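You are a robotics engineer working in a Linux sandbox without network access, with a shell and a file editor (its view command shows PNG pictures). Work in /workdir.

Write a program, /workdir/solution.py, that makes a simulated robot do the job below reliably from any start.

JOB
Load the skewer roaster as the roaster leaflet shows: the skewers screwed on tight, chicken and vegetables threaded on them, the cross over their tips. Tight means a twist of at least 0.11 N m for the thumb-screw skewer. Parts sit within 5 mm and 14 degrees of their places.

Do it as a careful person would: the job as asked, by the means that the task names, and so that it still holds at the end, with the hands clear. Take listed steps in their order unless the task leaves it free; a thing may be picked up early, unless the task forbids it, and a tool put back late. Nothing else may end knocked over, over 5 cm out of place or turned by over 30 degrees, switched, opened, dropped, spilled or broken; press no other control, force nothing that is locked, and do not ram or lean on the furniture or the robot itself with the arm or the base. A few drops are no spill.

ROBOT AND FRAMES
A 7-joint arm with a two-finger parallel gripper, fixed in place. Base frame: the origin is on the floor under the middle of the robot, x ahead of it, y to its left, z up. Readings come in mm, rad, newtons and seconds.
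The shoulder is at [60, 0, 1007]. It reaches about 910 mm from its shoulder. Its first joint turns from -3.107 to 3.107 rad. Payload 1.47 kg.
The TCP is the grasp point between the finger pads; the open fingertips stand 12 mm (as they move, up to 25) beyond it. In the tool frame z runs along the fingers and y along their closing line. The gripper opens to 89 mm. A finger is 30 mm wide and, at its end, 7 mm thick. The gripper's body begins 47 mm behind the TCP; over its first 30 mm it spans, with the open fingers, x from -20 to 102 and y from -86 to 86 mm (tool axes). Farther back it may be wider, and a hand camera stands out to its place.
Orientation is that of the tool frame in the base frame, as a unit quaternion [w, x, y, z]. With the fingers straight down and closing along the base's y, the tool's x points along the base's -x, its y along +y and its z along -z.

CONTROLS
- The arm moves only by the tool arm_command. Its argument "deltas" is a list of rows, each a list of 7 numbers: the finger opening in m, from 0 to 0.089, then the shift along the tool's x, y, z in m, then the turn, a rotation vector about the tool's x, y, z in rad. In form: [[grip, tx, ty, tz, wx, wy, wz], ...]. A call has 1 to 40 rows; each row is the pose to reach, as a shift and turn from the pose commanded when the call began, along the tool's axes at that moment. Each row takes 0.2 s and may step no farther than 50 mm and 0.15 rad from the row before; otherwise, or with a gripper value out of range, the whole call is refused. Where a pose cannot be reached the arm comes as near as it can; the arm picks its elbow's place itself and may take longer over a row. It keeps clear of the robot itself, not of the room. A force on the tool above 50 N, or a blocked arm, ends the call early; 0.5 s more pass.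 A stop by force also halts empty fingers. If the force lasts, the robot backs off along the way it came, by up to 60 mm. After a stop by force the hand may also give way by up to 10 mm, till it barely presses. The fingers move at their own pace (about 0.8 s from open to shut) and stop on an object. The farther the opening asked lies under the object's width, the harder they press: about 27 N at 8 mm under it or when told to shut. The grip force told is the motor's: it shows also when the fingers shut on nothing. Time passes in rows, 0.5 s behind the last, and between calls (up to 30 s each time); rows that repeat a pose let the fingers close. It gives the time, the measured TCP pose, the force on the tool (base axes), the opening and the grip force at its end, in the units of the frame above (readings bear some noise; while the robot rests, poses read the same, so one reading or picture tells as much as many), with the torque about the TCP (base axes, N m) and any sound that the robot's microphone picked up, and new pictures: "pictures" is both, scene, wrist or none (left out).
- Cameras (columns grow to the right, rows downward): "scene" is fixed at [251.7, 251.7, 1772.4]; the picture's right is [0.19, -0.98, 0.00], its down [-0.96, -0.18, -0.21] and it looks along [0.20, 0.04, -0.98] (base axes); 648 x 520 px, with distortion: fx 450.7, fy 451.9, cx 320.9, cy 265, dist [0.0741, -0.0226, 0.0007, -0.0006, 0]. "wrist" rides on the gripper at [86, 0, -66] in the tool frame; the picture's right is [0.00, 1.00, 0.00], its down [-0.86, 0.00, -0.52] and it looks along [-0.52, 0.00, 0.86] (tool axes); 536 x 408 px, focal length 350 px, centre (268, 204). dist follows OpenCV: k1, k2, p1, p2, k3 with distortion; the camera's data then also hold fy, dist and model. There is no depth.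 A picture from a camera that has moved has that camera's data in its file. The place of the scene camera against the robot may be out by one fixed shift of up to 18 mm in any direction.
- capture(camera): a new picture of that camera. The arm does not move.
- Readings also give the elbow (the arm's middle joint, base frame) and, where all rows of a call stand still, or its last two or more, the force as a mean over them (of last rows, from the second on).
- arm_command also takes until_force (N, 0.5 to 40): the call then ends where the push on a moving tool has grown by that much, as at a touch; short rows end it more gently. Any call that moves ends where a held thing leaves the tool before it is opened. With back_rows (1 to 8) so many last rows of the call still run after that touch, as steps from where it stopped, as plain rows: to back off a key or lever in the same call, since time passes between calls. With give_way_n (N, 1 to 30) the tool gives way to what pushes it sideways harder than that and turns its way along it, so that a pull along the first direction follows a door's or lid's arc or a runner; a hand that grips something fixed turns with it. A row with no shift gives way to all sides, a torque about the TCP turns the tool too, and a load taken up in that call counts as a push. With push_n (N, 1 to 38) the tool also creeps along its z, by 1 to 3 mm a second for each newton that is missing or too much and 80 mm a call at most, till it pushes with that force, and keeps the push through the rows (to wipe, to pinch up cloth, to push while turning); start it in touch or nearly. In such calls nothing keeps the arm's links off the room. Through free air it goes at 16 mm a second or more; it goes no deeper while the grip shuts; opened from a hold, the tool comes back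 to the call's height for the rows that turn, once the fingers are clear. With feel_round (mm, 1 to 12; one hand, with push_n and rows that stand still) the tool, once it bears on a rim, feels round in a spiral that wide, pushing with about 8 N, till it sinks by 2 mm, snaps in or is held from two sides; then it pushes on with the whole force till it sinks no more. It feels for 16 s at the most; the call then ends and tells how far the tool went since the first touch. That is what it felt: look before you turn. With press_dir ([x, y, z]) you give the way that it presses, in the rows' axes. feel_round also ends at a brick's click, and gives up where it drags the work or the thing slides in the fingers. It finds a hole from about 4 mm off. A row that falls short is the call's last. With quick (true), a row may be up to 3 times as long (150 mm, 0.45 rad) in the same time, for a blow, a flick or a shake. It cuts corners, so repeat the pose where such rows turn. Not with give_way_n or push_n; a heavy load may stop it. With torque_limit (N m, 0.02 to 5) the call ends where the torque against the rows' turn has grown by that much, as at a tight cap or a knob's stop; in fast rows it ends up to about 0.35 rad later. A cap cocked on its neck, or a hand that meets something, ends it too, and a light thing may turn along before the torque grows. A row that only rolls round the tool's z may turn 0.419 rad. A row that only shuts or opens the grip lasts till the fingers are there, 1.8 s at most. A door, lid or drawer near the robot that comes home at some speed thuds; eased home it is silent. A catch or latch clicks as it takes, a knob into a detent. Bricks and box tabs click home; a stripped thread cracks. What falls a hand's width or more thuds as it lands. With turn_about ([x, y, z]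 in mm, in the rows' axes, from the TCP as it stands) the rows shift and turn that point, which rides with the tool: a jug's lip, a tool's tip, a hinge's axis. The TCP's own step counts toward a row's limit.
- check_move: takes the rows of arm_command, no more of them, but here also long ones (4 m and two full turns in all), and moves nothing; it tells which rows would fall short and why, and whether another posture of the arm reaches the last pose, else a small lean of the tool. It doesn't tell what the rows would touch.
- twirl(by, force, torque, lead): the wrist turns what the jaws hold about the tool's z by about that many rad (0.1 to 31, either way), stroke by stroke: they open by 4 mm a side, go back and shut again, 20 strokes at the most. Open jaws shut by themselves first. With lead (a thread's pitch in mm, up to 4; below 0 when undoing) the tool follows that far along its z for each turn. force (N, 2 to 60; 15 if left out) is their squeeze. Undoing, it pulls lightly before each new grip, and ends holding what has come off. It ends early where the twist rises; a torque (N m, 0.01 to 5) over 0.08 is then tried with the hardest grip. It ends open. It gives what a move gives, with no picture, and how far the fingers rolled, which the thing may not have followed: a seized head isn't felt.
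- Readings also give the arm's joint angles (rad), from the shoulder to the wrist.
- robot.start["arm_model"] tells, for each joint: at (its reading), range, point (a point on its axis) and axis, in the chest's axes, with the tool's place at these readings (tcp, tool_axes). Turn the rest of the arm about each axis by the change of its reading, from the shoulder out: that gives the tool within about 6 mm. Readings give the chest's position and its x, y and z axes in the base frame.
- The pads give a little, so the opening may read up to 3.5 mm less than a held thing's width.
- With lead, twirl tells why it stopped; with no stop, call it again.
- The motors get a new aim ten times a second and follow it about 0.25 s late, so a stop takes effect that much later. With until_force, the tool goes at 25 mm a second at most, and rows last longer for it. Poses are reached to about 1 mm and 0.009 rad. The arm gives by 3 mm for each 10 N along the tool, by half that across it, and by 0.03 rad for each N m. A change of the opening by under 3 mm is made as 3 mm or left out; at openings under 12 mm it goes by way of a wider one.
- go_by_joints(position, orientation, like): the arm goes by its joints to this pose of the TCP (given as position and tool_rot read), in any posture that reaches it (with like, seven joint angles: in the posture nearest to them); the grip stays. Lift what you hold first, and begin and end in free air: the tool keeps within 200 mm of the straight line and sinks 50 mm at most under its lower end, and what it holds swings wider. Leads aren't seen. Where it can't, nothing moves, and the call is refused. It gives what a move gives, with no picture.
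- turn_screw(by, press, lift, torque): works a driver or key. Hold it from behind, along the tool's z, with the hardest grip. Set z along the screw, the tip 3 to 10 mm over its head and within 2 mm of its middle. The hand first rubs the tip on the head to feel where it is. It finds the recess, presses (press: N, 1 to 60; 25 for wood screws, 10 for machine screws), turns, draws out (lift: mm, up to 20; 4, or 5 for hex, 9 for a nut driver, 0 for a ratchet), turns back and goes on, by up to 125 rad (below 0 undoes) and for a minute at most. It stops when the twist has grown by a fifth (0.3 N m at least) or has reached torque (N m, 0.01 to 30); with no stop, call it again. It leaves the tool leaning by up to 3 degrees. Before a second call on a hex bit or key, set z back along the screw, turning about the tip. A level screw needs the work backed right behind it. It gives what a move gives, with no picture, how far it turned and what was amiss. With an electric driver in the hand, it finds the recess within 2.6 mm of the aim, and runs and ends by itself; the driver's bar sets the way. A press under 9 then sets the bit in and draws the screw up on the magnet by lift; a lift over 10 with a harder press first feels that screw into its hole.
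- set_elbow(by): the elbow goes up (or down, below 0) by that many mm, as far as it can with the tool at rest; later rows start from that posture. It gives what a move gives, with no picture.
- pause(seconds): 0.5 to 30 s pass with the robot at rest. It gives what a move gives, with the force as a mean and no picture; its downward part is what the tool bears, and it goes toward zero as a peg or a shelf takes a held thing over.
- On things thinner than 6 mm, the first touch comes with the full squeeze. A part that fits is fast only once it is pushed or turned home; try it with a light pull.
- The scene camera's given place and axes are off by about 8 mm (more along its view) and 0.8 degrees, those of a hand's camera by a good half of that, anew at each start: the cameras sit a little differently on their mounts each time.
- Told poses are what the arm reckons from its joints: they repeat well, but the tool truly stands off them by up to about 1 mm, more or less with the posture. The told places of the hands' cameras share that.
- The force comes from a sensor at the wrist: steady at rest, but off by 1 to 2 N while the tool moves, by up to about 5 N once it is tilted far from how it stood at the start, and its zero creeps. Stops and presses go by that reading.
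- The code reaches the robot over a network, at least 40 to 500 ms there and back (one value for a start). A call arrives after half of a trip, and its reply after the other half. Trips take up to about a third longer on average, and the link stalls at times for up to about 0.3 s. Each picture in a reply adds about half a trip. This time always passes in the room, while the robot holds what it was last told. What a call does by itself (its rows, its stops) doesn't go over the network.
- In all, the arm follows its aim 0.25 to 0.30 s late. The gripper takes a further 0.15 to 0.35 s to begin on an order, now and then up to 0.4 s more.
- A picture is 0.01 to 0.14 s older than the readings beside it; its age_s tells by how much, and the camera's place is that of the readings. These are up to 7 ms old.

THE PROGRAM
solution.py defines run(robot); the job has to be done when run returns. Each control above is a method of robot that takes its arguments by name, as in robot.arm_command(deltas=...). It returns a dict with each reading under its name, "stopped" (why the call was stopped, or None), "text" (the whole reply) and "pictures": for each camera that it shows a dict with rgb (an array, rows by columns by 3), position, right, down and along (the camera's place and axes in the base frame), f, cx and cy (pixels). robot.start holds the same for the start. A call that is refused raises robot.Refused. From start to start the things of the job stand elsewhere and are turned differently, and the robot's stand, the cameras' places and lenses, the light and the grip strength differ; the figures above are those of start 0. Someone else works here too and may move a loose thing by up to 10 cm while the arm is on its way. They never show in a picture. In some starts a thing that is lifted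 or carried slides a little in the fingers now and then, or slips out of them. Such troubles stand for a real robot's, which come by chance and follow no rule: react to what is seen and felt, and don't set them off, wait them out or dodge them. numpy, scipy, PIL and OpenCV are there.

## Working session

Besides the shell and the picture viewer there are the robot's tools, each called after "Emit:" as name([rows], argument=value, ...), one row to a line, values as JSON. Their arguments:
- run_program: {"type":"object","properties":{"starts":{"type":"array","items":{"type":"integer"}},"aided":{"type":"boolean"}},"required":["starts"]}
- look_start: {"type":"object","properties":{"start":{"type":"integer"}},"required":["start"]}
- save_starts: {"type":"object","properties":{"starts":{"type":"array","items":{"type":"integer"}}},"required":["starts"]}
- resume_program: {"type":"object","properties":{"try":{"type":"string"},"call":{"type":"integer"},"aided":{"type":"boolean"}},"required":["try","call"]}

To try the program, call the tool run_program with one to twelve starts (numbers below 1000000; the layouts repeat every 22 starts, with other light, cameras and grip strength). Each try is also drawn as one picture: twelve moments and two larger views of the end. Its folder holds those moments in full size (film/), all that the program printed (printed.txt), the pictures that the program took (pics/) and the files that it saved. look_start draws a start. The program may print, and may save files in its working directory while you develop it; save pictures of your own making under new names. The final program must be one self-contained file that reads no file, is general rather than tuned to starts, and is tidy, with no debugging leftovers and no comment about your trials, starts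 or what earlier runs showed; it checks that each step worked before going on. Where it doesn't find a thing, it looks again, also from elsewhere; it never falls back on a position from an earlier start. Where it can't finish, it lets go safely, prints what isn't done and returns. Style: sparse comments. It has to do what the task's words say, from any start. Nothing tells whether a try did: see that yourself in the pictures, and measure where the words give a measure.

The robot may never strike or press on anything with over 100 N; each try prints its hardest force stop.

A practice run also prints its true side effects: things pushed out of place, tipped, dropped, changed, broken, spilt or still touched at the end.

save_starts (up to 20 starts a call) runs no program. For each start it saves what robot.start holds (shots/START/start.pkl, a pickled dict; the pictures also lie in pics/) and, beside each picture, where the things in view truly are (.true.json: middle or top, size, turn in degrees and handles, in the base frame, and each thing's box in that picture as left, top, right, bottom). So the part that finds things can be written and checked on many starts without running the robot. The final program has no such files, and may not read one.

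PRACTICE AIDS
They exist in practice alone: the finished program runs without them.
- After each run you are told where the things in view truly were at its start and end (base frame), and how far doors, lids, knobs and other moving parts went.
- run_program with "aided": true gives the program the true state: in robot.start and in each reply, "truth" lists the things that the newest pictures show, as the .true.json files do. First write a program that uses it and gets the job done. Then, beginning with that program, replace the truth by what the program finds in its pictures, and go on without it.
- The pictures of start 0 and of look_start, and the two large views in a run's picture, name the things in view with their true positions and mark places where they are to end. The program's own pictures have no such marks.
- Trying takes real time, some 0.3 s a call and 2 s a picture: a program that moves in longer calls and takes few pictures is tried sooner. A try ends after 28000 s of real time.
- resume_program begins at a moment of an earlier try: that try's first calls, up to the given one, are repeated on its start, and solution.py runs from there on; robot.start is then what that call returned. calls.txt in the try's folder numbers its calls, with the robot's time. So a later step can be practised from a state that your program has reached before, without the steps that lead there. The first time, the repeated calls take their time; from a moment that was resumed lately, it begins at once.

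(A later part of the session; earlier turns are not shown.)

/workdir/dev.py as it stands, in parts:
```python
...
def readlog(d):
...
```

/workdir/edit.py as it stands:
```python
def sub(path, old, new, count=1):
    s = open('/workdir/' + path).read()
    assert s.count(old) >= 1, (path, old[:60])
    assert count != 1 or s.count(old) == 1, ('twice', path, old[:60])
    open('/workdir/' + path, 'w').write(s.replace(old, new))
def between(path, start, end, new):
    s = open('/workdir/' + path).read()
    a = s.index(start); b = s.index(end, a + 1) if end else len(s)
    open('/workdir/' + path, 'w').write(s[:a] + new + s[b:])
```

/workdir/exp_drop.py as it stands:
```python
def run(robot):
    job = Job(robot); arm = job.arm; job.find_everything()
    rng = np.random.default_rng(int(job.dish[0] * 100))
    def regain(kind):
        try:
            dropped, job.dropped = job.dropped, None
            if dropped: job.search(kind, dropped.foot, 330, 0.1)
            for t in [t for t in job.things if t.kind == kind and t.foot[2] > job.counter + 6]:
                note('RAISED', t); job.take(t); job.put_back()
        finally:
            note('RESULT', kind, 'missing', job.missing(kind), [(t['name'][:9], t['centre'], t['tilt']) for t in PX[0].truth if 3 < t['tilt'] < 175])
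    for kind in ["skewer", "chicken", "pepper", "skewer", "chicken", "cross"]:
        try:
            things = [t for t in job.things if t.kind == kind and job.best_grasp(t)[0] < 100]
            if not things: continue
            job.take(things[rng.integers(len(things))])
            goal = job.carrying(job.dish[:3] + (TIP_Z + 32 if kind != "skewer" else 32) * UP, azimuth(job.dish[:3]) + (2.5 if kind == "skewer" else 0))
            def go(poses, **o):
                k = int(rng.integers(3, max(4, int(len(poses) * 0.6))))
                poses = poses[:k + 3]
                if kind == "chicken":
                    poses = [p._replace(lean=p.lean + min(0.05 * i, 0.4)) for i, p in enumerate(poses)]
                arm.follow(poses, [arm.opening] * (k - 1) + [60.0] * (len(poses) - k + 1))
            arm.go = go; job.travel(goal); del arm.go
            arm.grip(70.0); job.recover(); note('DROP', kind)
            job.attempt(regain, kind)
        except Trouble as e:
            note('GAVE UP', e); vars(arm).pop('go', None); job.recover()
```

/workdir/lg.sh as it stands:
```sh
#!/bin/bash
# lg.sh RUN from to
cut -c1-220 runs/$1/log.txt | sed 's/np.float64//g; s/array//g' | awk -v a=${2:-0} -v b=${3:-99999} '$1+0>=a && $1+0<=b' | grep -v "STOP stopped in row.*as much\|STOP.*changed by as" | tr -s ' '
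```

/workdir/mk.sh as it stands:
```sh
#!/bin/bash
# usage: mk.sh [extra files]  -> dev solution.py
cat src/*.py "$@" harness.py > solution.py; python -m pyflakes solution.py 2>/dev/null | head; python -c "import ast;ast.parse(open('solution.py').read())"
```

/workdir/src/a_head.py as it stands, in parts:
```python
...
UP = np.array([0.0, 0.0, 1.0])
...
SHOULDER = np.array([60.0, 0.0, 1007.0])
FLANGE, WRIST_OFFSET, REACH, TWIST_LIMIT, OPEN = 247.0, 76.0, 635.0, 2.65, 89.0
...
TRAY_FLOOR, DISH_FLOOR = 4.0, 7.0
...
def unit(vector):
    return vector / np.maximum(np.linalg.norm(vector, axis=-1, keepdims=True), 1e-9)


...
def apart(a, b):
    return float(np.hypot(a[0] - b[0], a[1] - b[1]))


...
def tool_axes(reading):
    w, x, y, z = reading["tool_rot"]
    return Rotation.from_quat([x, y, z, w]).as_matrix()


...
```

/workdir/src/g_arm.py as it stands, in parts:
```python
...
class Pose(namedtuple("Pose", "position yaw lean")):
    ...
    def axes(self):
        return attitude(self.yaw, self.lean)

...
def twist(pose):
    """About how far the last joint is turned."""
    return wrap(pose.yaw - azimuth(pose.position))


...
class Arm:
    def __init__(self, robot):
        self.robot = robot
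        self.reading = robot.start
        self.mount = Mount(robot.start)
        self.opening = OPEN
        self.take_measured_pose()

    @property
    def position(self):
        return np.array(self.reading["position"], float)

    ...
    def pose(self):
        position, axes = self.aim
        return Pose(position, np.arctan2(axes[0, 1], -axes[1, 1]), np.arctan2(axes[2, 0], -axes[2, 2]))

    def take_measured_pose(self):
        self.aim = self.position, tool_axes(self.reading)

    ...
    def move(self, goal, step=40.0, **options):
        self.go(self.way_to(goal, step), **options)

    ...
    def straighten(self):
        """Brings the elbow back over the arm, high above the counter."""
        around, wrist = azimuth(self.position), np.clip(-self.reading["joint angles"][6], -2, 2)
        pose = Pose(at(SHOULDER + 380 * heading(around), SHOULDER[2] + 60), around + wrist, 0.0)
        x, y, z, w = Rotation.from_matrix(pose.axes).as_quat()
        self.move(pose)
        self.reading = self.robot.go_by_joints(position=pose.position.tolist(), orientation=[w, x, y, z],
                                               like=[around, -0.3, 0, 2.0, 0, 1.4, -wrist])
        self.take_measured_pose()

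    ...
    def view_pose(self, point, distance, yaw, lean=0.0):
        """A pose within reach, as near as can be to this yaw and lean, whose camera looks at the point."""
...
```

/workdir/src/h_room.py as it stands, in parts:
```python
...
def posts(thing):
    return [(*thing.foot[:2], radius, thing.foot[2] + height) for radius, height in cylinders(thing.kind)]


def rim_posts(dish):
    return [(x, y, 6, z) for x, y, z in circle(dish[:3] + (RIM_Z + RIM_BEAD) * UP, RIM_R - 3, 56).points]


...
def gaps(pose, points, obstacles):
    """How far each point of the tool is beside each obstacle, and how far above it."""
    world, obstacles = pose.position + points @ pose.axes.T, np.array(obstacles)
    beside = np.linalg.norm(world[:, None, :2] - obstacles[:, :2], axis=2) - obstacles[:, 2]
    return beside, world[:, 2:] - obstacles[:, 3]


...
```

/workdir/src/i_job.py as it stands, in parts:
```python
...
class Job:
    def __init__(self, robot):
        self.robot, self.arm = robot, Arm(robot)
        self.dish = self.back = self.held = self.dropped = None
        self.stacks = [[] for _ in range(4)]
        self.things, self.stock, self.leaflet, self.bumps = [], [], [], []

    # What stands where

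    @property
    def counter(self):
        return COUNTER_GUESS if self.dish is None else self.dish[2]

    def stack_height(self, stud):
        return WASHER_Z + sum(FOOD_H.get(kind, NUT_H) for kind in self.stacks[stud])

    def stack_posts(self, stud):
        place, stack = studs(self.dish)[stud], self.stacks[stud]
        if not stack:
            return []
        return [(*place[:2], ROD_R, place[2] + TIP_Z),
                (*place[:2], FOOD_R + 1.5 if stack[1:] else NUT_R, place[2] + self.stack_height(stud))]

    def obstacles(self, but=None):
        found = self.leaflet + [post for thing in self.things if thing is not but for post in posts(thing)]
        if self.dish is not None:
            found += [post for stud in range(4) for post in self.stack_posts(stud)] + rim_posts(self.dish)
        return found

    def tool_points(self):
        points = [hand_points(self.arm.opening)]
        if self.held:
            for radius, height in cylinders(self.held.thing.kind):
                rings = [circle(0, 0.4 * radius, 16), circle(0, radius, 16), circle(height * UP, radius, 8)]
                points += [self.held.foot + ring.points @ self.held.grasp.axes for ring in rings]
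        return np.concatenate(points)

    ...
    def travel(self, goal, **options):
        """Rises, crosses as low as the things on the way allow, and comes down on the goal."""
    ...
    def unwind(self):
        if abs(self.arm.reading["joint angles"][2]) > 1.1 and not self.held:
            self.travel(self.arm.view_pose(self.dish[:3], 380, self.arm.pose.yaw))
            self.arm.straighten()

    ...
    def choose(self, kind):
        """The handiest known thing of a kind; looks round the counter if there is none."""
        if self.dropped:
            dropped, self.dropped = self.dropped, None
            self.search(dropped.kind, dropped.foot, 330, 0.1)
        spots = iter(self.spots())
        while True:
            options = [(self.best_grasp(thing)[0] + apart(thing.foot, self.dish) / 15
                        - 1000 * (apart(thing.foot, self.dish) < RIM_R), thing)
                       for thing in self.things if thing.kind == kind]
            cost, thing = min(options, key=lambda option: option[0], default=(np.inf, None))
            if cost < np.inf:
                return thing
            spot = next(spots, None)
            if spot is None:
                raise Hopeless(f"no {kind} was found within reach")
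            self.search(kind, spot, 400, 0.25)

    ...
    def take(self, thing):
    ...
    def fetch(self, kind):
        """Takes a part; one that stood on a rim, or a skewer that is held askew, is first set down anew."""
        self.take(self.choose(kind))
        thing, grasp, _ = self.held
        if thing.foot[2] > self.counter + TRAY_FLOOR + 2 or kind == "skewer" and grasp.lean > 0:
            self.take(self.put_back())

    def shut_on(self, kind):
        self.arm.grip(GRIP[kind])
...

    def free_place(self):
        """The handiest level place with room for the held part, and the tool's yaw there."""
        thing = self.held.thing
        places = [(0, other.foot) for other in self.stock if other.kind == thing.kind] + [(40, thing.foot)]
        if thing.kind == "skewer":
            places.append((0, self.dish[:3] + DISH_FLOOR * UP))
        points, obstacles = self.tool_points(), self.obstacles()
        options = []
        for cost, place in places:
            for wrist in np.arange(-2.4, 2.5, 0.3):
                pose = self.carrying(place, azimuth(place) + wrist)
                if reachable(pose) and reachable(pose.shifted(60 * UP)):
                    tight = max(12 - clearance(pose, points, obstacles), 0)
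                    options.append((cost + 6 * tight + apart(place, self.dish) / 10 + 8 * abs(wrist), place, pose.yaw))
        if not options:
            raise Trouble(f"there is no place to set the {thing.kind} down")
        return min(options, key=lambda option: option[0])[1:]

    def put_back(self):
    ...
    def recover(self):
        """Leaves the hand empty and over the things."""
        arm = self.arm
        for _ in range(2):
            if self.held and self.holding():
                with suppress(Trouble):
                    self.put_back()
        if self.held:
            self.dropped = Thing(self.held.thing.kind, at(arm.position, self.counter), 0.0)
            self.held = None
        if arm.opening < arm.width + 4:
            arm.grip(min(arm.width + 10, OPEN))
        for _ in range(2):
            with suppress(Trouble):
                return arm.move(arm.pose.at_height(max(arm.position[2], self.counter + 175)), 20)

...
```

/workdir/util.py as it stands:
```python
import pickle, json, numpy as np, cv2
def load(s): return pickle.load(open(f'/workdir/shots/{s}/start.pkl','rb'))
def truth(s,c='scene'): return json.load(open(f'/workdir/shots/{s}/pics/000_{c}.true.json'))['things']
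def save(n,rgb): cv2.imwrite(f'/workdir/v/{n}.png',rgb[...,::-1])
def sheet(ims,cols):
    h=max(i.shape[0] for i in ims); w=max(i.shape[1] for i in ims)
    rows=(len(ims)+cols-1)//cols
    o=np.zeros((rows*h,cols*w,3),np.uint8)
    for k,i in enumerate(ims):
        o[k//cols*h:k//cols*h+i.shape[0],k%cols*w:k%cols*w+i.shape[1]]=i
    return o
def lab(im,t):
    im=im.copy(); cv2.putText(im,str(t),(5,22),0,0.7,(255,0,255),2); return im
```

```bash
cd /workdir && for s in 60 61 62 63; do echo "-- $s"; ./lg.sh 021_start$s 18 | grep -v "redo\|refine\| take \| grip 3\|in hand\| grip [0-9]*\.[0-9]* [0-9.]* \[.*XX\|== " | sed "s/Thing(kind=//; s/Pose(position=//; s/foot=//" | cut -c1-170; done
```

```text
-- 60
20 grip 4.8 26.0 [ 0.92 0.29 -0.35]
26 DROP skewer
29 survey [499.1 179.6 739.42] ['sk', 'sk', 'cr']
29 RESULT skewer missing False []
33 GAVE UP the chicken has moved
48 DROP pepper
51 survey [422.6 368.5 739.42] ['co', 'pe', 'ch', 'ch', 'pe', 'co']
51 RAISED 'pepper', ([397.84, 429.89, 747.71]), yaw=(-0.669787418964571))
65 RESULT pepper missing False []
71 grip 4.8 26.8 [-0.36 -0.57 -0.75]
78 DROP skewer
81 survey [490. 100.7 739.42] ['sk', 'sk', 'sk', 'sk', 'cr']
81 RESULT skewer missing False []
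93 DROP chicken
97 survey [374.1 517.9 739.42] ['co', 'pe', 'ch', 'pe', 'ch', 'ch', 'ch', 'ch', 'ch', 'ch']
97 RESULT chicken missing False [('spiced ch', [342.0, 585.0, 760.0], 25)]
102 grip 24.8 27.5 [-0.27 -1.11 0.5 ]
105 SOUND heard: thud
108 DROP cross
112 survey [530.2 221.4 739.42] ['sk', 'sk', 'cr']
112 RAISED 'cross', ([582.55, 180.13, 751.44]), yaw=(0.06088410442574221))
118 grip 24.8 28.3 [ 0.07 0.81 -0.01]
124 RESULT cross missing False [('spiced ch', [342.0, 585.0, 760.0], 25)]
124 END calls 124 sim 382.9 cpu 55.873
-- 61
20 grip 4.7 26.8 [-0.48 -0.06 0.24]
25 DROP skewer
28 survey [500.3 173. 739.63] ['sk', 'sk', 'cr']
28 lying 0.996 'skewer', ([536.57, 79.32, 752.48]), yaw=(5.759586531581287))
31 lying close 1.0 'skewer', ([538.25, 79.86, 752.48]), yaw=(5.811946409141117))
31 lying grasp 62 ((1.5756063312303228), ([544.31, 76.77, 774.48]), yaw=(5.811946409141117), lean=(-0.45)), (1.1))
35 lying grip 4.7 26.0 [-1.01 -0.87 0.02]
51 RESULT skewer missing True []
51 TROUBLE a pose is out of reach
53 RESULT skewer missing True []
56 GAVE UP a pose is out of reach
63 GAVE UP a pose is out of reach
68 GAVE UP a pose is out of reach
73 GAVE UP a pose is out of reach
78 GAVE UP a pose is out of reach
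81 END calls 81 sim 217.9 cpu 36.967
-- 62
28 grip 4.9 26.4 [-0.84 0.23 -0.52]
31 SOUND heard: thud
34 DROP skewer
37 survey [ 406.8 -380.7 739.69] ['sk', 'sk', 'cr']
37 lying 0.916 'skewer', ([ 365.09, -469.72, 752.54]), yaw=(4.241150082346221))
41 lying close 0.92 'skewer', ([ 366.2 , -470.28, 752.54]), yaw=(4.241150082346221))
41 lying grasp 61 ((1.6337930346589034), ([ 363.11, -476.35, 774.55]), yaw=(4.241150082346221), lean=(-0.45)), (1.1))
45 lying grip 0.0 22.9 [-0.21 -0.15 41.85]
45 RESULT skewer missing True [('thumb-scr', [319.0, -581.0, 753.0], 95), ('thumb-scr', [361.0, -483.0, 756.0], 91)]
45 TROUBLE the skewer is not in the fingers
51 survey [ 362.9 -476.5 739.69] ['sk', 'sk', 'cr']
51 lying 0.878 'skewer', ([ 322.97, -569.46, 752.54]), yaw=(4.39822971502571))
54 lying close 0.988 'skewer', ([ 322.58, -570.65, 752.54]), yaw=(4.39822971502571))
54 lying grasp 47 ((1.5965), ([ 320.92, -575.75, 774.13]), yaw=(4.39822971502571), lean=(-0.35)), (1.1))
58 lying grip 4.9 26.7 [-0.52 -0.55 4.57]
69 RESULT skewer missing True [('thumb-scr', [359.0, -484.0, 752.0], 96)]
69 TROUBLE a pose is out of reach
71 RESULT skewer missing True [('thumb-scr', [359.0, -484.0, 752.0], 96)]
74 GAVE UP a pose is out of reach
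79 GAVE UP a pose is out of reach
84 GAVE UP a pose is out of reach
89 GAVE UP a pose is out of reach
94 GAVE UP a pose is out of reach
96 END calls 96 sim 260.6 cpu 55.346
-- 63
19 grip 4.8 26.1 [ 0.58 -0.04 -0.14]
21 SOUND heard: thud
24 DROP skewer
27 survey [551.1 247.3 739.66] ['sk', 'sk', 'cr']
27 lying 0.92 'skewer', ([507.34, 356.31, 752.51]), yaw=(2.0420352248333655))
31 lying close 0.931 'skewer', ([505. , 355.42, 752.51]), yaw=(1.9373154697137058))
31 lying grasp 64 ((1.6955), ([502.57, 361.77, 774.51]), yaw=(1.9373154697137058), lean=(-0.45)), (1.1))
35 lying grip 4.8 26.3 [-0.47 0.73 6.89]
49 survey [473.01 373.92 746.66] ['co', 'pe', 'sk']
49 RESULT skewer missing False [('thumb-scr', [542.0, 271.0, 761.0], 85)]
63 DROP chicken
66 survey [383. 572.5 739.66] ['ch', 'co', 'co', 'ch', 'pe', 'ch', 'ch', 'pe', 'ch', 'ch']
66 RESULT chicken missing False [('thumb-scr', [542.0, 271.0, 761.0], 85)]
77 DROP pepper
81 survey [459.4 455. 739.66] ['co', 'pe', 'pe', 'ch', 'ch', 'co', 'sk']
81 RESULT pepper missing False [('thumb-scr', [542.0, 271.0, 761.0], 85)]
88 grip 4.8 26.6 [ 0.05 -0.16 -0.45]
93 DROP skewer
98 survey [503.2 290.9 739.66] ['pe', 'sk', 'sk', 'cr']
98 RESULT skewer missing False [('thumb-scr', [542.0, 271.0, 761.0], 85)]
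110 DROP chicken
113 survey [346. 490.2 739.66] ['co', 'co', 'ch', 'ch', 'pe', 'ch', 'ch', 'ch', 'ch', 'ch', 'ch', 'pe']
113 RESULT chicken missing False [('thumb-scr', [542.0, 271.0, 761.0], 85)]
120 grip 24.8 27.7 [ 0.23 -0.01 -0.1 ]
126 DROP cross
129 survey [550.4 340.5 739.66] ['pe', 'sk', 'sk', 'sk', 'cr']
129 RAISED 'cross', ([606.94, 311.1 , 751.83]), yaw=(0.18246288989138643))
134 grip 24.8 27.9 [ 0.05 -0.01 0.15]
140 RESULT cross missing False [('thumb-scr', [542.0, 271.0, 761.0], 85)]
140 END calls 140 sim 468.4 cpu 73.284
```

```bash
cd /workdir && cat > t28.py <<'EOF'
from dev import *
import sys
d=sys.argv[1]; L=readlog(d)
for l in L[int(sys.argv[2]):int(sys.argv[3])+1]:
    R=tool_axes(l); p=Pose(np.array(l['position']),np.arctan2(R[0,1],-R[1,1]),np.arctan2(R[2,0],-R[2,2]))
    print(l['n'],p.position.round(),'tw %.2f lean %.2f'%(twist(p),p.lean),np.array(l['joint angles']),l['elbow'][2],l['gripper_width'],(l['stopped'] or '')[:40],' '.join(t for t in l['text'].split('\n') if 'short' in t or 'limit' in t)[:130])
EOF
python t28.py 021_start61 35 53; python t28.py 021_start62 59 69; python t28.py 021_start63 37 46;  python -c "
from dev import *
print([j['range'] for j in readlog('021_start61')[0]['arm_model']['joints']])" 2>&1 | tail -1
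```

```text
35 [543.  76. 774.] tw -0.63 lean -0.45 [ 0.21  0.63 -0.18  1.73  0.35  1.22  0.32] 1213.1 4.7  
36 [543.  76. 820.] tw -0.63 lean -0.45 [ 0.21  0.55 -0.19  1.71  0.33  1.31  0.35] 1229.1 4.7  
37 [418. 254. 816.] tw 0.00 lean 1.10 [ 1.31  0.81 -0.68  2.81 -0.07 -1.43  0.51] 1178.8 4.7  
38 [418. 253. 797.] tw 0.00 lean 1.10 [ 1.28  0.91 -0.63  2.77 -0.02 -1.48  0.54] 1154.1 4.7 stopped in row 23: the force on the tool 
39 [419. 255. 798.] tw -0.00 lean 1.10 [ 1.28  0.9  -0.64  2.77 -0.03 -1.47  0.54] 1156.1 4.7  
40 [418. 252. 798.] tw 0.00 lean 1.10 [ 1.28  0.9  -0.64  2.77 -0.03 -1.48  0.54] 1155.2 4.7  
41 [419. 254. 799.] tw 0.00 lean 1.10 [ 1.28  0.9  -0.64  2.77 -0.03 -1.47  0.53] 1157.0 4.7  
42 [419. 254. 799.] tw 0.00 lean 1.10 [ 1.28  0.89 -0.64  2.77 -0.04 -1.47  0.54] 1158.0 23.9  
43 [419. 253. 848.] tw 0.00 lean 1.10 [ 1.34  0.64 -0.76  2.87 -0.13 -1.34  0.45] 1218.9 23.9  
44 [460. 224. 944.] tw -1.59 lean 0.09 [ 0.04  0.63  0.85  1.47  2.57 -1.31 -1.09] 1224.0 88.7  
45 [459. 224. 944.] tw -1.60 lean 0.10 [ 0.04  0.63  0.85  1.47  2.57 -1.31 -1.09] 1224.0 88.7  
46 [475. 295. 943.] tw 0.00 lean 0.10 [ 0.02  0.9   1.24  1.32  2.25 -1.4  -2.57] 1174.9 88.7  
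47 [476. 296. 943.] tw -0.00 lean 0.10 [ 0.02  0.91  1.24  1.31  2.24 -1.4  -2.57] 1174.1 88.7  
48 [475. 295. 944.] tw 0.00 lean 0.11 [ 0.01  0.89  1.25  1.34  2.25 -1.38 -2.57] 1177.9 88.7  
49 [439. 300. 943.] tw 0.73 lean 0.11 [-0.1   1.25  1.76  1.52  1.87 -1.65 -3.06] 1108.1 88.7  out of reach, approached as far as the arm can: row 7 (row 7: joint 6, 7 at its end (1 is at the shoulder); short by 1.0 mm and 0.
50 [437. 300. 943.] tw 0.74 lean 0.11 [-0.1   1.25  1.76  1.54  1.87 -1.65 -3.06] 1107.9 88.7  out of reach, approached as far as the arm can: row 1 (row 1: joint 6, 7 at its end (1 is at the shoulder); short by 3.0 mm and 0.
51 [436. 300. 943.] tw 0.75 lean 0.11 [-0.1   1.25  1.76  1.54  1.87 -1.65 -3.07] 1107.9 88.7  out of reach, approached as far as the arm can: row 1 (row 1: joint 6, 7 at its end (1 is at the shoulder); short by 4.0 mm and 0.
52 [436. 300. 943.] tw 0.75 lean 0.11 [-0.1   1.25  1.76  1.54  1.87 -1.65 -3.07] 1107.9 88.7  
53 [436. 300. 943.] tw 0.75 lean 0.11 [-0.1   1.25  1.76  1.54  1.87 -1.65 -3.07] 1107.9 88.7  
59 [ 321. -576.  824.] tw -0.74 lean -0.35 [-1.21  1.01 -0.03  0.9   0.23  1.52  0.61] 1118.0 4.9  
60 [ 426. -208.  819.] tw -0.00 lean 1.10 [-0.03  0.71 -0.47  2.87 -0.04 -1.46  0.33] 1198.9 4.9  
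61 [ 426. -208.  802.] tw -0.00 lean 1.10 [-0.05  0.8  -0.44  2.83 -0.01 -1.51  0.35] 1178.1 4.9 stopped in row 21: the force on the tool 
62 [ 426. -208.  803.] tw -0.00 lean 1.10 [-0.04  0.79 -0.44  2.83 -0.01 -1.51  0.35] 1179.1 4.9  
63 [ 426. -208.  803.] tw -0.00 lean 1.10 [-0.04  0.79 -0.44  2.83 -0.01 -1.51  0.35] 1179.1 24.1  
64 [ 426. -208.  853.] tw -0.00 lean 1.10 [ 0.01  0.51 -0.53  2.94 -0.07 -1.35  0.26] 1239.9 24.1  
65 [ 419. -259.  943.] tw -1.58 lean 0.10 [-0.51  0.45 -0.07  1.51  3.06 -1.19 -1.48] 1248.0 88.7  
66 [ 491. -244.  943.] tw 0.00 lean 0.10 [-1.    0.67  0.84  1.37  2.6  -1.23 -2.76] 1215.0 88.7  
67 [ 479. -207.  943.] tw 0.78 lean 0.10 [-1.27  1.25  1.77  1.61  1.89 -1.65 -3.06] 1110.1 88.7  out of reach, approached as far as the arm can: row 8 (row 8: joint 6, 7 at its end (1 is at the shoulder); short by 4.0 mm and 0.
68 [ 479. -206.  943.] tw 0.78 lean 0.10 [-1.27  1.25  1.77  1.62  1.89 -1.65 -3.05] 1110.1 88.7  out of reach, approached as far as the arm can: row 1 (row 1: joint 6, 7 at its end (1 is at the shoulder); short by 4.0 mm and 0.
69 [ 478. -204.  941.] tw 0.78 lean 0.10 [-1.27  1.25  1.77  1.62  1.89 -1.65 -3.06] 1110.0 88.7  out of reach, approached as far as the arm can: row 1 (row 1: joint 6, 7 at its end (1 is at the shoulder); short by 4.0 mm and 0.
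37 [451. 354. 818.] tw -0.00 lean 1.10 [-0.33  1.4   1.23  2.51  0.24 -1.31 -1.32] 1039.9 4.8  
38 [451. 355. 798.] tw -0.00 lean 1.11 [-0.32  1.43  1.16  2.49  0.16 -1.32 -1.3 ] 1026.1 4.8 stopped in row 24: the force on the tool 
39 [452. 355. 799.] tw -0.00 lean 1.10 [-0.32  1.43  1.17  2.49  0.17 -1.31 -1.3 ] 1028.1 4.8  
40 [452. 355. 799.] tw -0.00 lean 1.11 [-0.32  1.43  1.17  2.49  0.17 -1.31 -1.3 ] 1028.1 24.1  
41 [451. 354. 849.] tw -0.00 lean 1.11 [-0.36  1.32  1.31  2.54  0.33 -1.29 -1.31] 1066.2 24.1  
42 [ 536.  431. 1008.] tw -0.00 lean 0.09 [ 0.9   0.54 -0.24  1.23  0.14  1.29 -0.07] 1232.9 24.1  
43 [ 536.  431. 1009.] tw -0.00 lean 0.11 [ 0.91  0.52 -0.25  1.26  0.13  1.27 -0.07] 1236.0 24.1  
44 [ 342.  255. 1066.] tw 0.07 lean 0.01 [ 0.96 -0.35 -0.19  2.1  -0.07  1.38 -0.01] 1300.1 24.1  
45 [ 342.  255. 1067.] tw 0.07 lean 0.00 [ 0.96 -0.34 -0.19  2.09 -0.07  1.39 -0.  ] 1299.9 24.1  
46 [ 342.  255. 1067.] tw 0.07 lean 0.00 [ 0.73 -0.34  0.01  2.09 -0.    1.39 -0.07] 1301.1 24.1  
KeyError: 'joints'
```

```bash
cd /workdir && cat > t29.py <<'EOF'
from dev import *
print(str(readlog('021_start61')[0]['arm_model'])[:1100])
Q=[];X=[]
for d in sorted(glob.glob('runs/0[12][19]_start*')):
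    for l in readlog(d[5:]):
        R=tool_axes(l); q=np.array(l['joint angles']); along=R[:,2]; w=l['position']-FLANGE*along-SHOULDER
        w6=w.copy(); w-=WRIST_OFFSET*unit(w-along*(w@along))
        if d[5:8]=='019': Q.append(q)
        if q[5]<-0.3 and abs(q[4])<1: X.append((np.linalg.norm(w6),np.linalg.norm(w),apart(l['position'],SHOULDER),l['position'][2],np.arctan2(R[2,0],-R[2,2]),q[2],q[3],q[5]))
Q=np.array(Q); print(Q.min(0),Q.max(0)); X=np.array(X); X=X[np.argsort(X[:,0])]; print(X[::max(1,len(X)//14)])
EOF
python t29.py
```

```text
{'at': [1.60082, -0.28588, 0.03037, 2.30558, 0.00995, 1.12155, -1.51582], 'range': [[-3.05433, 3.05433], [-2.02458, 2.05949], [-3.05433, 3.05433], [-0.05236, 3.15905], [-3.05433, 3.05433], [-1.65806, 3.10669], [-3.05433, 3.05433]], 'point': [[60.0, 0.0, 0.0], [60.0, 0.0, 0.0], [62.5, -82.6, 281.1], [59.4, -32.3, 295.9], [39.8, 309.3, 217.0], [39.8, 309.3, 217.0], [35.6, 385.2, 120.1]], 'axis': [[0.0, 0.0, 1.0], [-0.9996, -0.03, 0.0], [0.0085, -0.2819, 0.9594], [-0.9982, -0.0591, -0.0086], [-0.0495, 0.8995, -0.4341], [-0.9985, -0.0548, 0.0004], [-0.0004, 0.0003, -1.0]], 'slides': [False, False, False, False, False, False, False], 'tcp': [35.6, 385.3, -29.7], 'tool_axes': [[-1.0, 0.0001, 0.0004], [0.0001, 1.0, 0.0003], [-0.0004, 0.0003, -1.0]]}Traceback (most recent call last):
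  File "/workdir/t29.py", line 5, in <module>
    for l in readlog(d[5:]):
             ~~~~~~~^^^^^^^
  File "/workdir/dev.py", line 21, in readlog
    L=[]; f=open(f'/workdir/runs/{d}/log.pkl','rb')
            ~~~~^^^^^^^^^^^^^^^^^^^^^^^^^^^^^^^^^^^
FileNotFoundError: [Errno 2] No such file or directory: '/workdir/runs/011_start0/log.pkl'
```

```bash
cd /workdir && sed -i "s/glob.glob('runs\/0\[12\]\[19\]_start\*')/glob.glob('runs\/019_start*')+glob.glob('runs\/021_start*')/; /arm_model/d" t29.py && python t29.py
```

```text
[-1.81 -0.81 -2.28  0.79 -1.19 -0.27 -2.57] [2.28 1.26 1.3  2.98 1.24 1.76 2.53]
[[205.22 198.75 420.78 853.     1.1   -0.53   2.94  -1.35]
 [214.75 219.23 420.96 819.2    1.1   -0.47   2.87  -1.46]
 [220.77 229.97 420.79 803.     1.1   -0.44   2.83  -1.51]
 [220.77 229.97 420.79 803.     1.1   -0.44   2.83  -1.51]
 [221.03 230.83 420.79 802.3    1.1   -0.44   2.83  -1.51]
 [224.08 217.   439.08 848.     1.1   -0.76   2.87  -1.34]
 [232.95 235.48 439.16 815.9    1.1   -0.68   2.81  -1.43]
 [238.84 247.17 438.19 797.5    1.1   -0.64   2.77  -1.48]
 [239.32 247.2  439.21 798.6    1.1   -0.64   2.77  -1.47]
 [239.34 246.49 439.15 798.6    1.1   -0.64   2.77  -1.47]
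 [239.66 248.02 438.88 797.     1.1   -0.63   2.77  -1.48]
 [240.52 248.44 440.17 797.8    1.1   -0.64   2.77  -1.47]
 [310.66 296.2  527.78 849.     1.11   1.31   2.54  -1.29]
 [317.39 309.44 528.   817.8    1.1    1.23   2.51  -1.31]
 [322.7  319.84 528.07 797.8    1.11   1.16   2.49  -1.32]
 [322.73 319.67 528.36 798.6    1.11   1.17   2.49  -1.31]
 [322.76 319.36 528.28 798.6    1.1    1.17   2.49  -1.31]]
```

```bash
cd /workdir && python - <<'EOF'
from edit import *
J='src/i_job.py'
sub('src/g_arm.py','''    def take_measured_pose''','''    @property
    def contorted(self):
        """Whether the elbow has swung far out or the wrist has flipped."""
        joints = self.reading["joint angles"]
        return abs(joints[2]) > 1.1 or abs(joints[4]) > 1.6

    def take_measured_pose''')
between('src/g_arm.py','''        self.move(pose)
        self.reading = self.robot.go_by''','        self.take_measured_pose()\n\n    def rest','''        with suppress(Trouble):
            self.move(pose)
        try:
            self.reading = self.robot.go_by_joints(position=pose.position.tolist(), orientation=[w, x, y, z],
                                                   like=[around, -0.3, 0, 2.0, 0, 1.4, -wrist])
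        except self.robot.Refused:
            return
''')
sub(J,'''        if abs(self.arm.reading["joint angles"][2]) > 1.1 and not self.held:
            self.travel(self.arm.view_pose(self.dish[:3], 380, self.arm.pose.yaw))
''','''        if self.arm.contorted and not self.held:
            with suppress(Trouble):
                self.travel(self.arm.view_pose(self.dish[:3], 380, self.arm.pose.yaw))
''')
between(J,'    def obstacles','    def tool_points','''    def obstacles(self, but=None):
        """Upright cylinders to keep clear of; rods are widened, or they would fit between the hand's points."""
        if self.dish is None:
            return []
        found = [post for thing in self.things if thing is not but for post in posts(thing)]
        found += [post for stud in range(4) for post in self.stack_posts(stud)]
        return [(x, y, max(radius, 14), top) for x, y, radius, top in found] + rim_posts(self.dish) + self.leaflet

''')
sub(J,'''        self.put_back()
        return self.things.pop().foot
''','''        place = self.put_back().foot
        self.travel(arm.view_pose(place, 300, arm.pose.yaw))
        self.things.pop()
        return place
''')
sub(J,'''        """Takes a part; one that stood on a rim, or a skewer that is held askew, is first set down anew."""
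        self.take(self.choose(kind))
        thing, grasp, _ = self.held
        if thing.foot[2] > self.counter + TRAY_FLOOR + 2 or kind == "skewer" and grasp.lean > 0:
''','''        """Takes a part; one that may stand tilted after a fall, or a skewer held askew, is first set down anew."""
        self.take(self.choose(kind))
        thing, grasp, _ = self.held
        strayed = kind in self.fallen and all(apart(thing.foot, place) > 8 for place in self.level_places(kind))
        if strayed or kind == "skewer" and grasp.lean > 0:
''')
sub(J,'''    def free_place(self):''','''    def level_places(self, kind):
        places = [thing.foot for thing in self.stock if thing.kind == kind]
        return places + [self.dish[:3] + DISH_FLOOR * UP] * (kind == "skewer")

    def free_place(self):''')
sub(J,'''        places = [(0, other.foot) for other in self.stock if other.kind == thing.kind] + [(40, thing.foot)]
        if thing.kind == "skewer":
            places.append((0, self.dish[:3] + DISH_FLOOR * UP))
''','''        places = [(0, place) for place in self.level_places(thing.kind)] + [(40, thing.foot)]
''')
sub(J,'''            dropped, self.dropped = self.dropped, None
''','''            dropped, self.dropped = self.dropped, None
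            self.fallen.add(dropped.kind)
''')
sub(J,'''        self.stacks = [[] for _ in range(4)]
''','''        self.stacks, self.fallen = [[] for _ in range(4)], set()
''')
sub('src/h_room.py','''    world, obstacles = pose.position + points @ pose.axes.T, np.array(obstacles)
''','''    world, obstacles = pose.position + points @ pose.axes.T, np.array(obstacles)
    obstacles = obstacles[np.argsort(np.linalg.norm(obstacles[:, :2] - pose.position[:2], axis=1) - obstacles[:, 2])[:130]]
''')
sub('src/h_room.py','''    obstacles = obstacles[np.argsort(np.linalg.norm(obstacles[:, :2] - pose.position[:2], axis=1) - obstacles[:, 2])[:130]]
''','')
sub('exp_drop.py',"t.foot[2] > job.counter + 6]","t.kind != 'skewer' and all(apart(t.foot, p) > 8 for p in job.level_places(kind))][:1]")
sub('exp_drop.py',"min(0.05 * i, 0.4)","min(0.1 * i, 0.8)")
sub('exp_drop.py','["skewer", "chicken", "pepper", "skewer", "chicken", "cross"]','["skewer", "chicken", "chicken", "skewer", "chicken"]')
EOF
./mk.sh exp_drop.py
```

```text
(no output)
```

Emit:
run_program(starts=[61,62,64,65], aided=true)

```text
start 61: the program ran to its end; ended at 591 s after 181 calls; force stops 0; side effects: none; picture: runs/022_start61/film.png
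truly, at the start (base frame, mm): spiced chicken chunk middle [166.0, 590.0, 754.0], turned -46.0 degrees; spiced chicken chunk middle [382.0, 629.0, 754.0], turned 112.0 degrees; red pepper chunk middle [346.0, 506.0, 752.0], turned 56.0 degrees; spiced chicken chunk middle [273.0, 607.0, 758.0], turned -178.0 degrees; spiced chicken chunk middle [278.0, 476.0, 758.0], turned 20.0 degrees; courgette round middle [303.0, 361.0, 752.0], turned -50.0 degrees; spiced chicken chunk middle [196.0, 479.0, 758.0], turned 133.0 degrees; spiced chicken chunk middle [250.0, 403.0, 758.0], turned -85.0 degrees; courgette round middle [220.0, 308.0, 752.0], turned -140.0 degrees; spiced chicken chunk middle [41.0, 465.0, 754.0], turned -123.0 degrees; spiced chicken chunk middle [179.0, 377.0, 758.0], turned 70.0 degrees; red pepper chunk middle [346.0, 426.0, 752.0], turned 46.0 degrees; top cross middle [656.0, 97.0, 761.0], turned 145.0 degrees; thumb-screw skewer middle [490.0, 33.0, 800.0], turned -42.0 degrees; thumb-screw skewer middle [564.0, -33.0, 800.0], turned -42.0 degrees; thumb-screw skewer middle [535.0, 84.0, 800.0], turned -42.0 degrees
truly, at the end (base frame, mm): spiced chicken chunk middle [166.0, 590.0, 754.0], turned -46.0 degrees; spiced chicken chunk middle [378.0, 630.0, 754.0], turned 145.0 degrees; red pepper chunk middle [346.0, 506.0, 752.0], turned 56.0 degrees; spiced chicken chunk middle [273.0, 607.0, 758.0], turned -178.0 degrees; spiced chicken chunk middle [276.0, 474.0, 758.0], turned 140.0 degrees; courgette round middle [303.0, 361.0, 752.0], turned -50.0 degrees; spiced chicken chunk middle [196.0, 479.0, 758.0], turned 133.0 degrees; spiced chicken chunk middle [249.0, 403.0, 758.0], turned 152.0 degrees; courgette round middle [220.0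, 308.0, 752.0], turned -140.0 degrees; spiced chicken chunk middle [40.0, 466.0, 754.0], turned -86.0 degrees; spiced chicken chunk middle [179.0, 377.0, 758.0], turned 70.0 degrees; red pepper chunk middle [346.0, 426.0, 752.0], turned 46.0 degrees; top cross middle [656.0, 97.0, 761.0], turned 145.0 degrees; thumb-screw skewer middle [488.0, 66.0, 800.0], turned -12.0 degrees; thumb-screw skewer middle [564.0, -33.0, 800.0], turned -42.0 degrees; thumb-screw skewer middle [557.0, 82.0, 752.0], turned 43.0 degrees

start 62: the program ran to its end; ended at 360 s after 118 calls; force stops 0; side effects: none; picture: runs/022_start62/film.png
truly, at the start (base frame, mm): spiced chicken chunk middle [507.0, 204.0, 754.0], turned 7.0 degrees; spiced chicken chunk middle [658.0, 147.0, 754.0], turned -43.0 degrees; red pepper chunk middle [553.0, -35.0, 752.0], turned -90.0 degrees; spiced chicken chunk middle [561.0, 124.0, 758.0], turned -114.0 degrees; spiced chicken chunk middle [483.0, 40.0, 758.0], turned -25.0 degrees; courgette round middle [413.0, -35.0, 752.0], turned -70.0 degrees; spiced chicken chunk middle [401.0, 109.0, 758.0], turned -174.0 degrees; spiced chicken chunk middle [413.0, 40.0, 758.0], turned 0.0 degrees; courgette round middle [343.0, -35.0, 752.0], turned -50.0 degrees; spiced chicken chunk middle [491.0, 138.0, 758.0], turned 58.0 degrees; spiced chicken chunk middle [343.0, 40.0, 758.0], turned 25.0 degrees; red pepper chunk middle [483.0, -35.0, 752.0], turned -30.0 degrees; top cross middle [496.0, -467.0, 761.0], turned -92.0 degrees; thumb-screw skewer middle [325.0, -412.0, 800.0], turned -92.0 degrees; thumb-screw skewer middle [322.0, -511.0, 800.0], turned -92.0 degrees; thumb-screw skewer middle [393.0, -414.0,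 800.0], turned -92.0 degrees
truly, at the end (base frame, mm): spiced chicken chunk middle [507.0, 203.0, 754.0], turned -49.0 degrees; spiced chicken chunk middle [658.0, 146.0, 754.0], turned -63.0 degrees; red pepper chunk middle [553.0, -35.0, 752.0], turned -90.0 degrees; spiced chicken chunk middle [561.0, 124.0, 758.0], turned -76.0 degrees; spiced chicken chunk middle [483.0, 40.0, 758.0], turned -25.0 degrees; spiced chicken chunk middle [401.0, 109.0, 758.0], turned -174.0 degrees; spiced chicken chunk middle [413.0, 40.0, 758.0], turned 0.0 degrees; spiced chicken chunk middle [491.0, 138.0, 758.0], turned 58.0 degrees; red pepper chunk middle [483.0, -35.0, 752.0], turned -30.0 degrees; top cross middle [496.0, -467.0, 761.0], turned -92.0 degrees; thumb-screw skewer middle [324.0, -412.0, 800.0], turned -90.0 degrees; thumb-screw skewer middle [340.0, -403.0, 764.0], turned 138.0 degrees; thumb-screw skewer middle [392.0, -416.0, 800.0], turned -88.0 degrees; thumb-screw skewer middle [390.0, -351.0, 753.0], turned 54.0 degrees; roaster leaflet middle [743.0, -118.0, 873.0], turned -93.0 degrees; white tray middle [448.0, 40.0, 745.0], turned -90.0 degrees

start 64: the program ran to its end; ended at 540 s after 207 calls; force stops 0; side effects: none; picture: runs/022_start64/film.png
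truly, at the start (base frame, mm): spiced chicken chunk middle [219.0, 594.0, 758.0], turned 178.0 degrees; spiced chicken chunk middle [292.0, 561.0, 758.0], turned -5.0 degrees; red pepper chunk middle [345.0, 508.0, 752.0], turned -45.0 degrees; spiced chicken chunk middle [299.0, 645.0, 754.0], turned -143.0 degrees; spiced chicken chunk middle [268.0, 491.0, 758.0], turned -118.0 degrees; courgette round middle [246.0, 409.0, 752.0], turned -25.0 degrees; spiced chicken chunk middle [82.0, 455.0, 758.0], turned -148.0 degrees; spiced chicken chunk middle [193.0, 462.0, 758.0], turned 45.0 degrees; courgette round middle [210.0, 351.0, 752.0], turned 55.0 degrees; spiced chicken chunk middle [111.0, 599.0, 754.0], turned 107.0 degrees; spiced chicken chunk middle [144.0, 412.0, 758.0], turned 70.0 degrees; red pepper chunk middle [322.0, 447.0, 752.0], turned 118.0 degrees; top cross middle [615.0, 157.0, 761.0], turned -42.0 degrees; thumb-screw skewer middle [463.0, 61.0, 800.0], turned -42.0 degrees; thumb-screw skewer middle [537.0, -6.0, 800.0], turned -42.0 degrees; thumb-screw skewer middle [508.0, 112.0, 800.0], turned -42.0 degrees
truly, at the end (base frame, mm): spiced chicken chunk middle [292.0, 561.0, 758.0], turned -5.0 degrees; red pepper chunk middle [345.0, 508.0, 752.0], turned -45.0 degrees; spiced chicken chunk middle [412.0, 692.0, 754.0], turned -54.0 degrees; spiced chicken chunk middle [268.0, 494.0, 758.0], turned -122.0 degrees; spiced chicken chunk middle [80.0, 452.0, 758.0], turned -112.0 degrees; courgette round middle [210.0, 351.0, 752.0], turned 55.0 degrees; spiced chicken chunk middle [111.0, 599.0, 754.0], turned 107.0 degrees; spiced chicken chunk middle [144.0, 412.0, 758.0], turned 70.0 degrees; red pepper chunk middle [330.0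, 456.0, 752.0], turned 111.0 degrees; top cross middle [616.0, 157.0, 761.0], turned -42.0 degrees; thumb-screw skewer middle [463.0, 61.0, 800.0], turned -42.0 degrees; thumb-screw skewer middle [399.0, 304.0, 802.0], turned 89.0 degrees; thumb-screw skewer middle [508.0, 112.0, 800.0], turned -42.0 degrees; thumb-screw skewer middle [583.0, 45.0, 800.0], turned -42.0 degrees; roaster leaflet middle [637.0, 507.0, 873.0], turned -41.0 degrees; white tray middle [218.0, 486.0, 745.0], turned -45.0 degrees

start 65: the program ran to its end; ended at 435 s after 135 calls; force stops 0; side effects: none; picture: runs/022_start65/film.png
truly, at the start (base frame, mm): spiced chicken chunk middle [600.0, 352.0, 754.0], turned 135.0 degrees; spiced chicken chunk middle [637.0, 222.0, 754.0], turned 76.0 degrees; red pepper chunk middle [553.0, 115.0, 752.0], turned -90.0 degrees; spiced chicken chunk middle [380.0, 354.0, 754.0], turned 164.0 degrees; spiced chicken chunk middle [483.0, 190.0, 758.0], turned -25.0 degrees; courgette round middle [413.0, 115.0, 752.0], turned -70.0 degrees; spiced chicken chunk middle [486.0, 354.0, 754.0], turned -40.0 degrees; spiced chicken chunk middle [413.0, 190.0, 758.0], turned 0.0 degrees; courgette round middle [343.0, 115.0, 752.0], turned -50.0 degrees; spiced chicken chunk middle [489.0, 255.0, 758.0], turned 164.0 degrees; spiced chicken chunk middle [343.0, 190.0, 758.0], turned 25.0 degrees; red pepper chunk middle [483.0, 115.0, 752.0], turned -30.0 degrees; top cross middle [506.0, -333.0, 761.0], turned -87.0 degrees; thumb-screw skewer middle [330.0, -294.0, 800.0], turned -87.0 degrees; thumb-screw skewer middle [337.0, -394.0, 800.0], turned -87.0 degrees; thumb-screw skewer middle [398.0, -290.0, 800.0],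 turned -87.0 degrees
truly, at the end (base frame, mm): spiced chicken chunk middle [598.0, 355.0, 754.0], turned -57.0 degrees; spiced chicken chunk middle [637.0, 222.0, 754.0], turned 76.0 degrees; red pepper chunk middle [550.0, 113.0, 752.0], turned -89.0 degrees; spiced chicken chunk middle [380.0, 354.0, 754.0], turned 164.0 degrees; spiced chicken chunk middle [483.0, 190.0, 758.0], turned -25.0 degrees; courgette round middle [413.0, 115.0, 752.0], turned -70.0 degrees; spiced chicken chunk middle [486.0, 353.0, 754.0], turned 41.0 degrees; spiced chicken chunk middle [413.0, 190.0, 758.0], turned 0.0 degrees; courgette round middle [343.0, 115.0, 752.0], turned -50.0 degrees; spiced chicken chunk middle [490.0, 255.0, 758.0], turned 119.0 degrees; spiced chicken chunk middle [343.0, 190.0, 758.0], turned 25.0 degrees; red pepper chunk middle [483.0, 115.0, 752.0], turned -30.0 degrees; top cross middle [506.0, -333.0, 761.0], turned -87.0 degrees; thumb-screw skewer middle [330.0, -294.0, 800.0], turned -87.0 degrees; thumb-screw skewer middle [356.0, -371.0, 800.0], turned -77.0 degrees; thumb-screw skewer middle [402.0, -285.0, 800.0], turned -84.0 degrees
```

```bash
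cd /workdir && for s in 61 62 64 65; do echo "-- $s"; ./lg.sh 022_start$s 18 | grep -v "redo\|refine\| take \|^[0-9]* grip \|in hand\|== \|survey\|SOUND\|RAISED" | sed "s/Thing(kind=//; s/Pose(position=//; s/foot=//; s/\(\.[0-9][0-9]\)[0-9]*/\1/g; s/[][()']//g" | cut -c1-140; done
```

```text
-- 61
27 DROP skewer
30 lying 1.02 skewer, 534.9 , 72.89, 752.48, yaw=5.81
33 lying close 0.99 skewer, 535.41, 74.03, 752.48, yaw=5.86
33 lying grasp 0 None
33 RESULT skewer missing True thumb-scr, 547.0, 67.0, 752.0, 96
45 DROP chicken
49 lying 0.63 chicken, 250.41, 178.5 , 760.63, yaw=2.30
54 lying close 0.01 chicken, 291.31, 171.12, 760.63, yaw=0.62
54 lying 0.60 chicken, 233.01, 143.07, 760.63, yaw=0.20
58 lying close 0.06 chicken, 258.92, 156.73, 760.63, yaw=1.36
58 lying 0.52 chicken, 347.94, 347.44, 760.63, yaw=2.51
63 lying close 0.12 chicken, 346.95, 326.66, 760.63, yaw=2.09
74 RESULT chicken missing True thumb-scr, 547.0, 67.0, 752.0, 96
85 DROP chicken
88 lying 0.88 chicken, 270.33, 678.85, 760.63, yaw=2.51
91 lying close 0.93 chicken, 254.15, 690.6 , 760.63, yaw=2.51
91 lying grasp 54 1.44, 256.67, 688.77, 775.96, yaw=5.65, lean=-0.2, 1.1
97 lying grip 35.3 10.3  0.03 0.03 -0.16
109 lying 0.41 chicken, 432.85, 605.5 , 760.63, yaw=2.30
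109 RESULT chicken missing True thumb-scr, 547.0, 67.0, 752.0, 96
120 DROP skewer
123 lying 0.99 skewer, 546.49, 90.19, 752.48, yaw=5.65
126 lying close 1.01 skewer, 547.42, 89.35, 752.48, yaw=5.55
126 lying grasp 0 None
126 RESULT skewer missing True thumb-scr, 557.0, 82.0, 752.0, 96
139 DROP chicken
147 lying 0.87 chicken, 429.49, 393.39, 760.63, yaw=1.04
151 lying close 0.89 chicken, 425.78, 396.98, 760.63, yaw=1.04
151 lying grasp 44 1.27, 418.81, 384.9 , 769.23, yaw=1.04, lean=1.1, -0.19
155 lying grip 36.0 3.4 -0.21 1.6 7.07
165 lying 0.80 chicken,  64.99, 464.96, 760.63, yaw=1.04
168 lying close 0.11 chicken,  62.77, 422.6 , 760.63, yaw=0.73
168 lying 0.19 chicken, 122.97, 514.89, 760.63, yaw=2.40
181 RESULT chicken missing False thumb-scr, 557.0, 82.0, 752.0, 96
181 END calls 181 sim 591.1 cpu 97.02
-- 62
19 leaflet  646.61 -121.37 739.55 -0.04 0.69
34 DROP skewer
38 lying 0.92 skewer,  398.63, -355.08, 752.4 , yaw=2.56
42 lying close 0.98 skewer,  401.97, -356.78, 752.4 , yaw=2.67
42 lying grasp 0 None
42 RESULT skewer missing True 
53 DROP chicken
67 RESULT chicken missing False 
74 GAVE UP a move was refused: row 3 steps farther than a row can; nothing moved
95 DROP skewer
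98 lying 0.83 skewer,  398.54, -359.16, 752.4 , yaw=2.51
101 lying close 0.94 skewer,  401.96, -358.24, 752.4 , yaw=2.61
101 lying grasp 0 None
101 RESULT skewer missing True thumb-scr, 340.0, -403.0, 764.0, 83
109 GAVE UP a move was refused: row 4 steps farther than a row can; nothing moved
116 END calls 116 sim 360.0 cpu 65.92
-- 64
28 DROP skewer
32 lying 1.00 skewer, 566.08, 168.06, 751.6 , yaw=0.94
37 lying close 1.01 skewer, 560.66, 162.72, 751.6 , yaw=0.94
37 lying grasp 20 1.53, 564.66, 168.23, 773.61, yaw=0.94, lean=-0.45, 1.1
41 lying grip 4.9 19.5 0.34 0.47 3.69
51 RESULT skewer missing False 
62 DROP chicken
66 RESULT chicken missing False 
66 TROUBLE there is no room to look
68 RESULT chicken missing False 
68 TROUBLE there is no room to look
70 RESULT chicken missing False 
70 TROUBLE there is no room to look
72 RESULT chicken missing False 
72 TROUBLE there is no room to look
74 RESULT chicken missing False 
74 TROUBLE there is no room to look
76 RESULT chicken missing False 
76 TROUBLE there is no room to look
78 RESULT chicken missing False 
78 TROUBLE there is no room to look
80 RESULT chicken missing False 
80 TROUBLE there is no room to look
82 GAVE UP there is no room to look
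95 DROP chicken
116 RESULT chicken missing False 
129 DROP skewer
135 RESULT skewer missing False 
146 DROP chicken
154 lying 0.95 chicken, 231.46, 432.73, 759.75, yaw=2.40
157 lying close 1.00 chicken, 228.43, 434.93, 759.75, yaw=2.51
157 lying grasp 128 1.44, 225.91, 436.76, 775.09, yaw=2.51, lean=-0.2, 1.1
160 lying grip 36.0 2.8  0.29 0.34 -0.39
182 RESULT chicken missing False 
182 TROUBLE there is no room to look
185 RESULT chicken missing False 
185 TROUBLE there is no room to look
188 RESULT chicken missing False 
188 TROUBLE there is no room to look
191 RESULT chicken missing False 
191 TROUBLE there is no room to look
194 RESULT chicken missing False 
194 TROUBLE there is no room to look
197 RESULT chicken missing False 
197 TROUBLE there is no room to look
200 RESULT chicken missing False 
200 TROUBLE there is no room to look
203 RESULT chicken missing False 
203 TROUBLE there is no room to look
205 GAVE UP there is no room to look
207 END calls 207 sim 539.7 cpu 74.38
-- 65
18 leaflet 663.91 -91.44 739.64 0.11 0.78
28 DROP skewer
31 RESULT skewer missing False 
42 DROP chicken
61 RESULT chicken missing False 
72 DROP chicken
87 RESULT chicken missing False 
98 DROP skewer
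101 RESULT skewer missing False 
114 DROP chicken
117 lying 0.97 chicken, 572.18, 189.54, 760.64, yaw=0.31
120 lying close 0.96 chicken, 569.8 , 188.77, 760.64, yaw=0.31
120 lying grasp 64 1.44, 558.62, 185.14, 771.8 , yaw=0.31, lean=0.85, -0.44
123 lying grip 35.5 3.7 -0.62 -0.04 0.3 
135 RESULT chicken missing False 
135 END calls 135 sim 434.6 cpu 62.56
```

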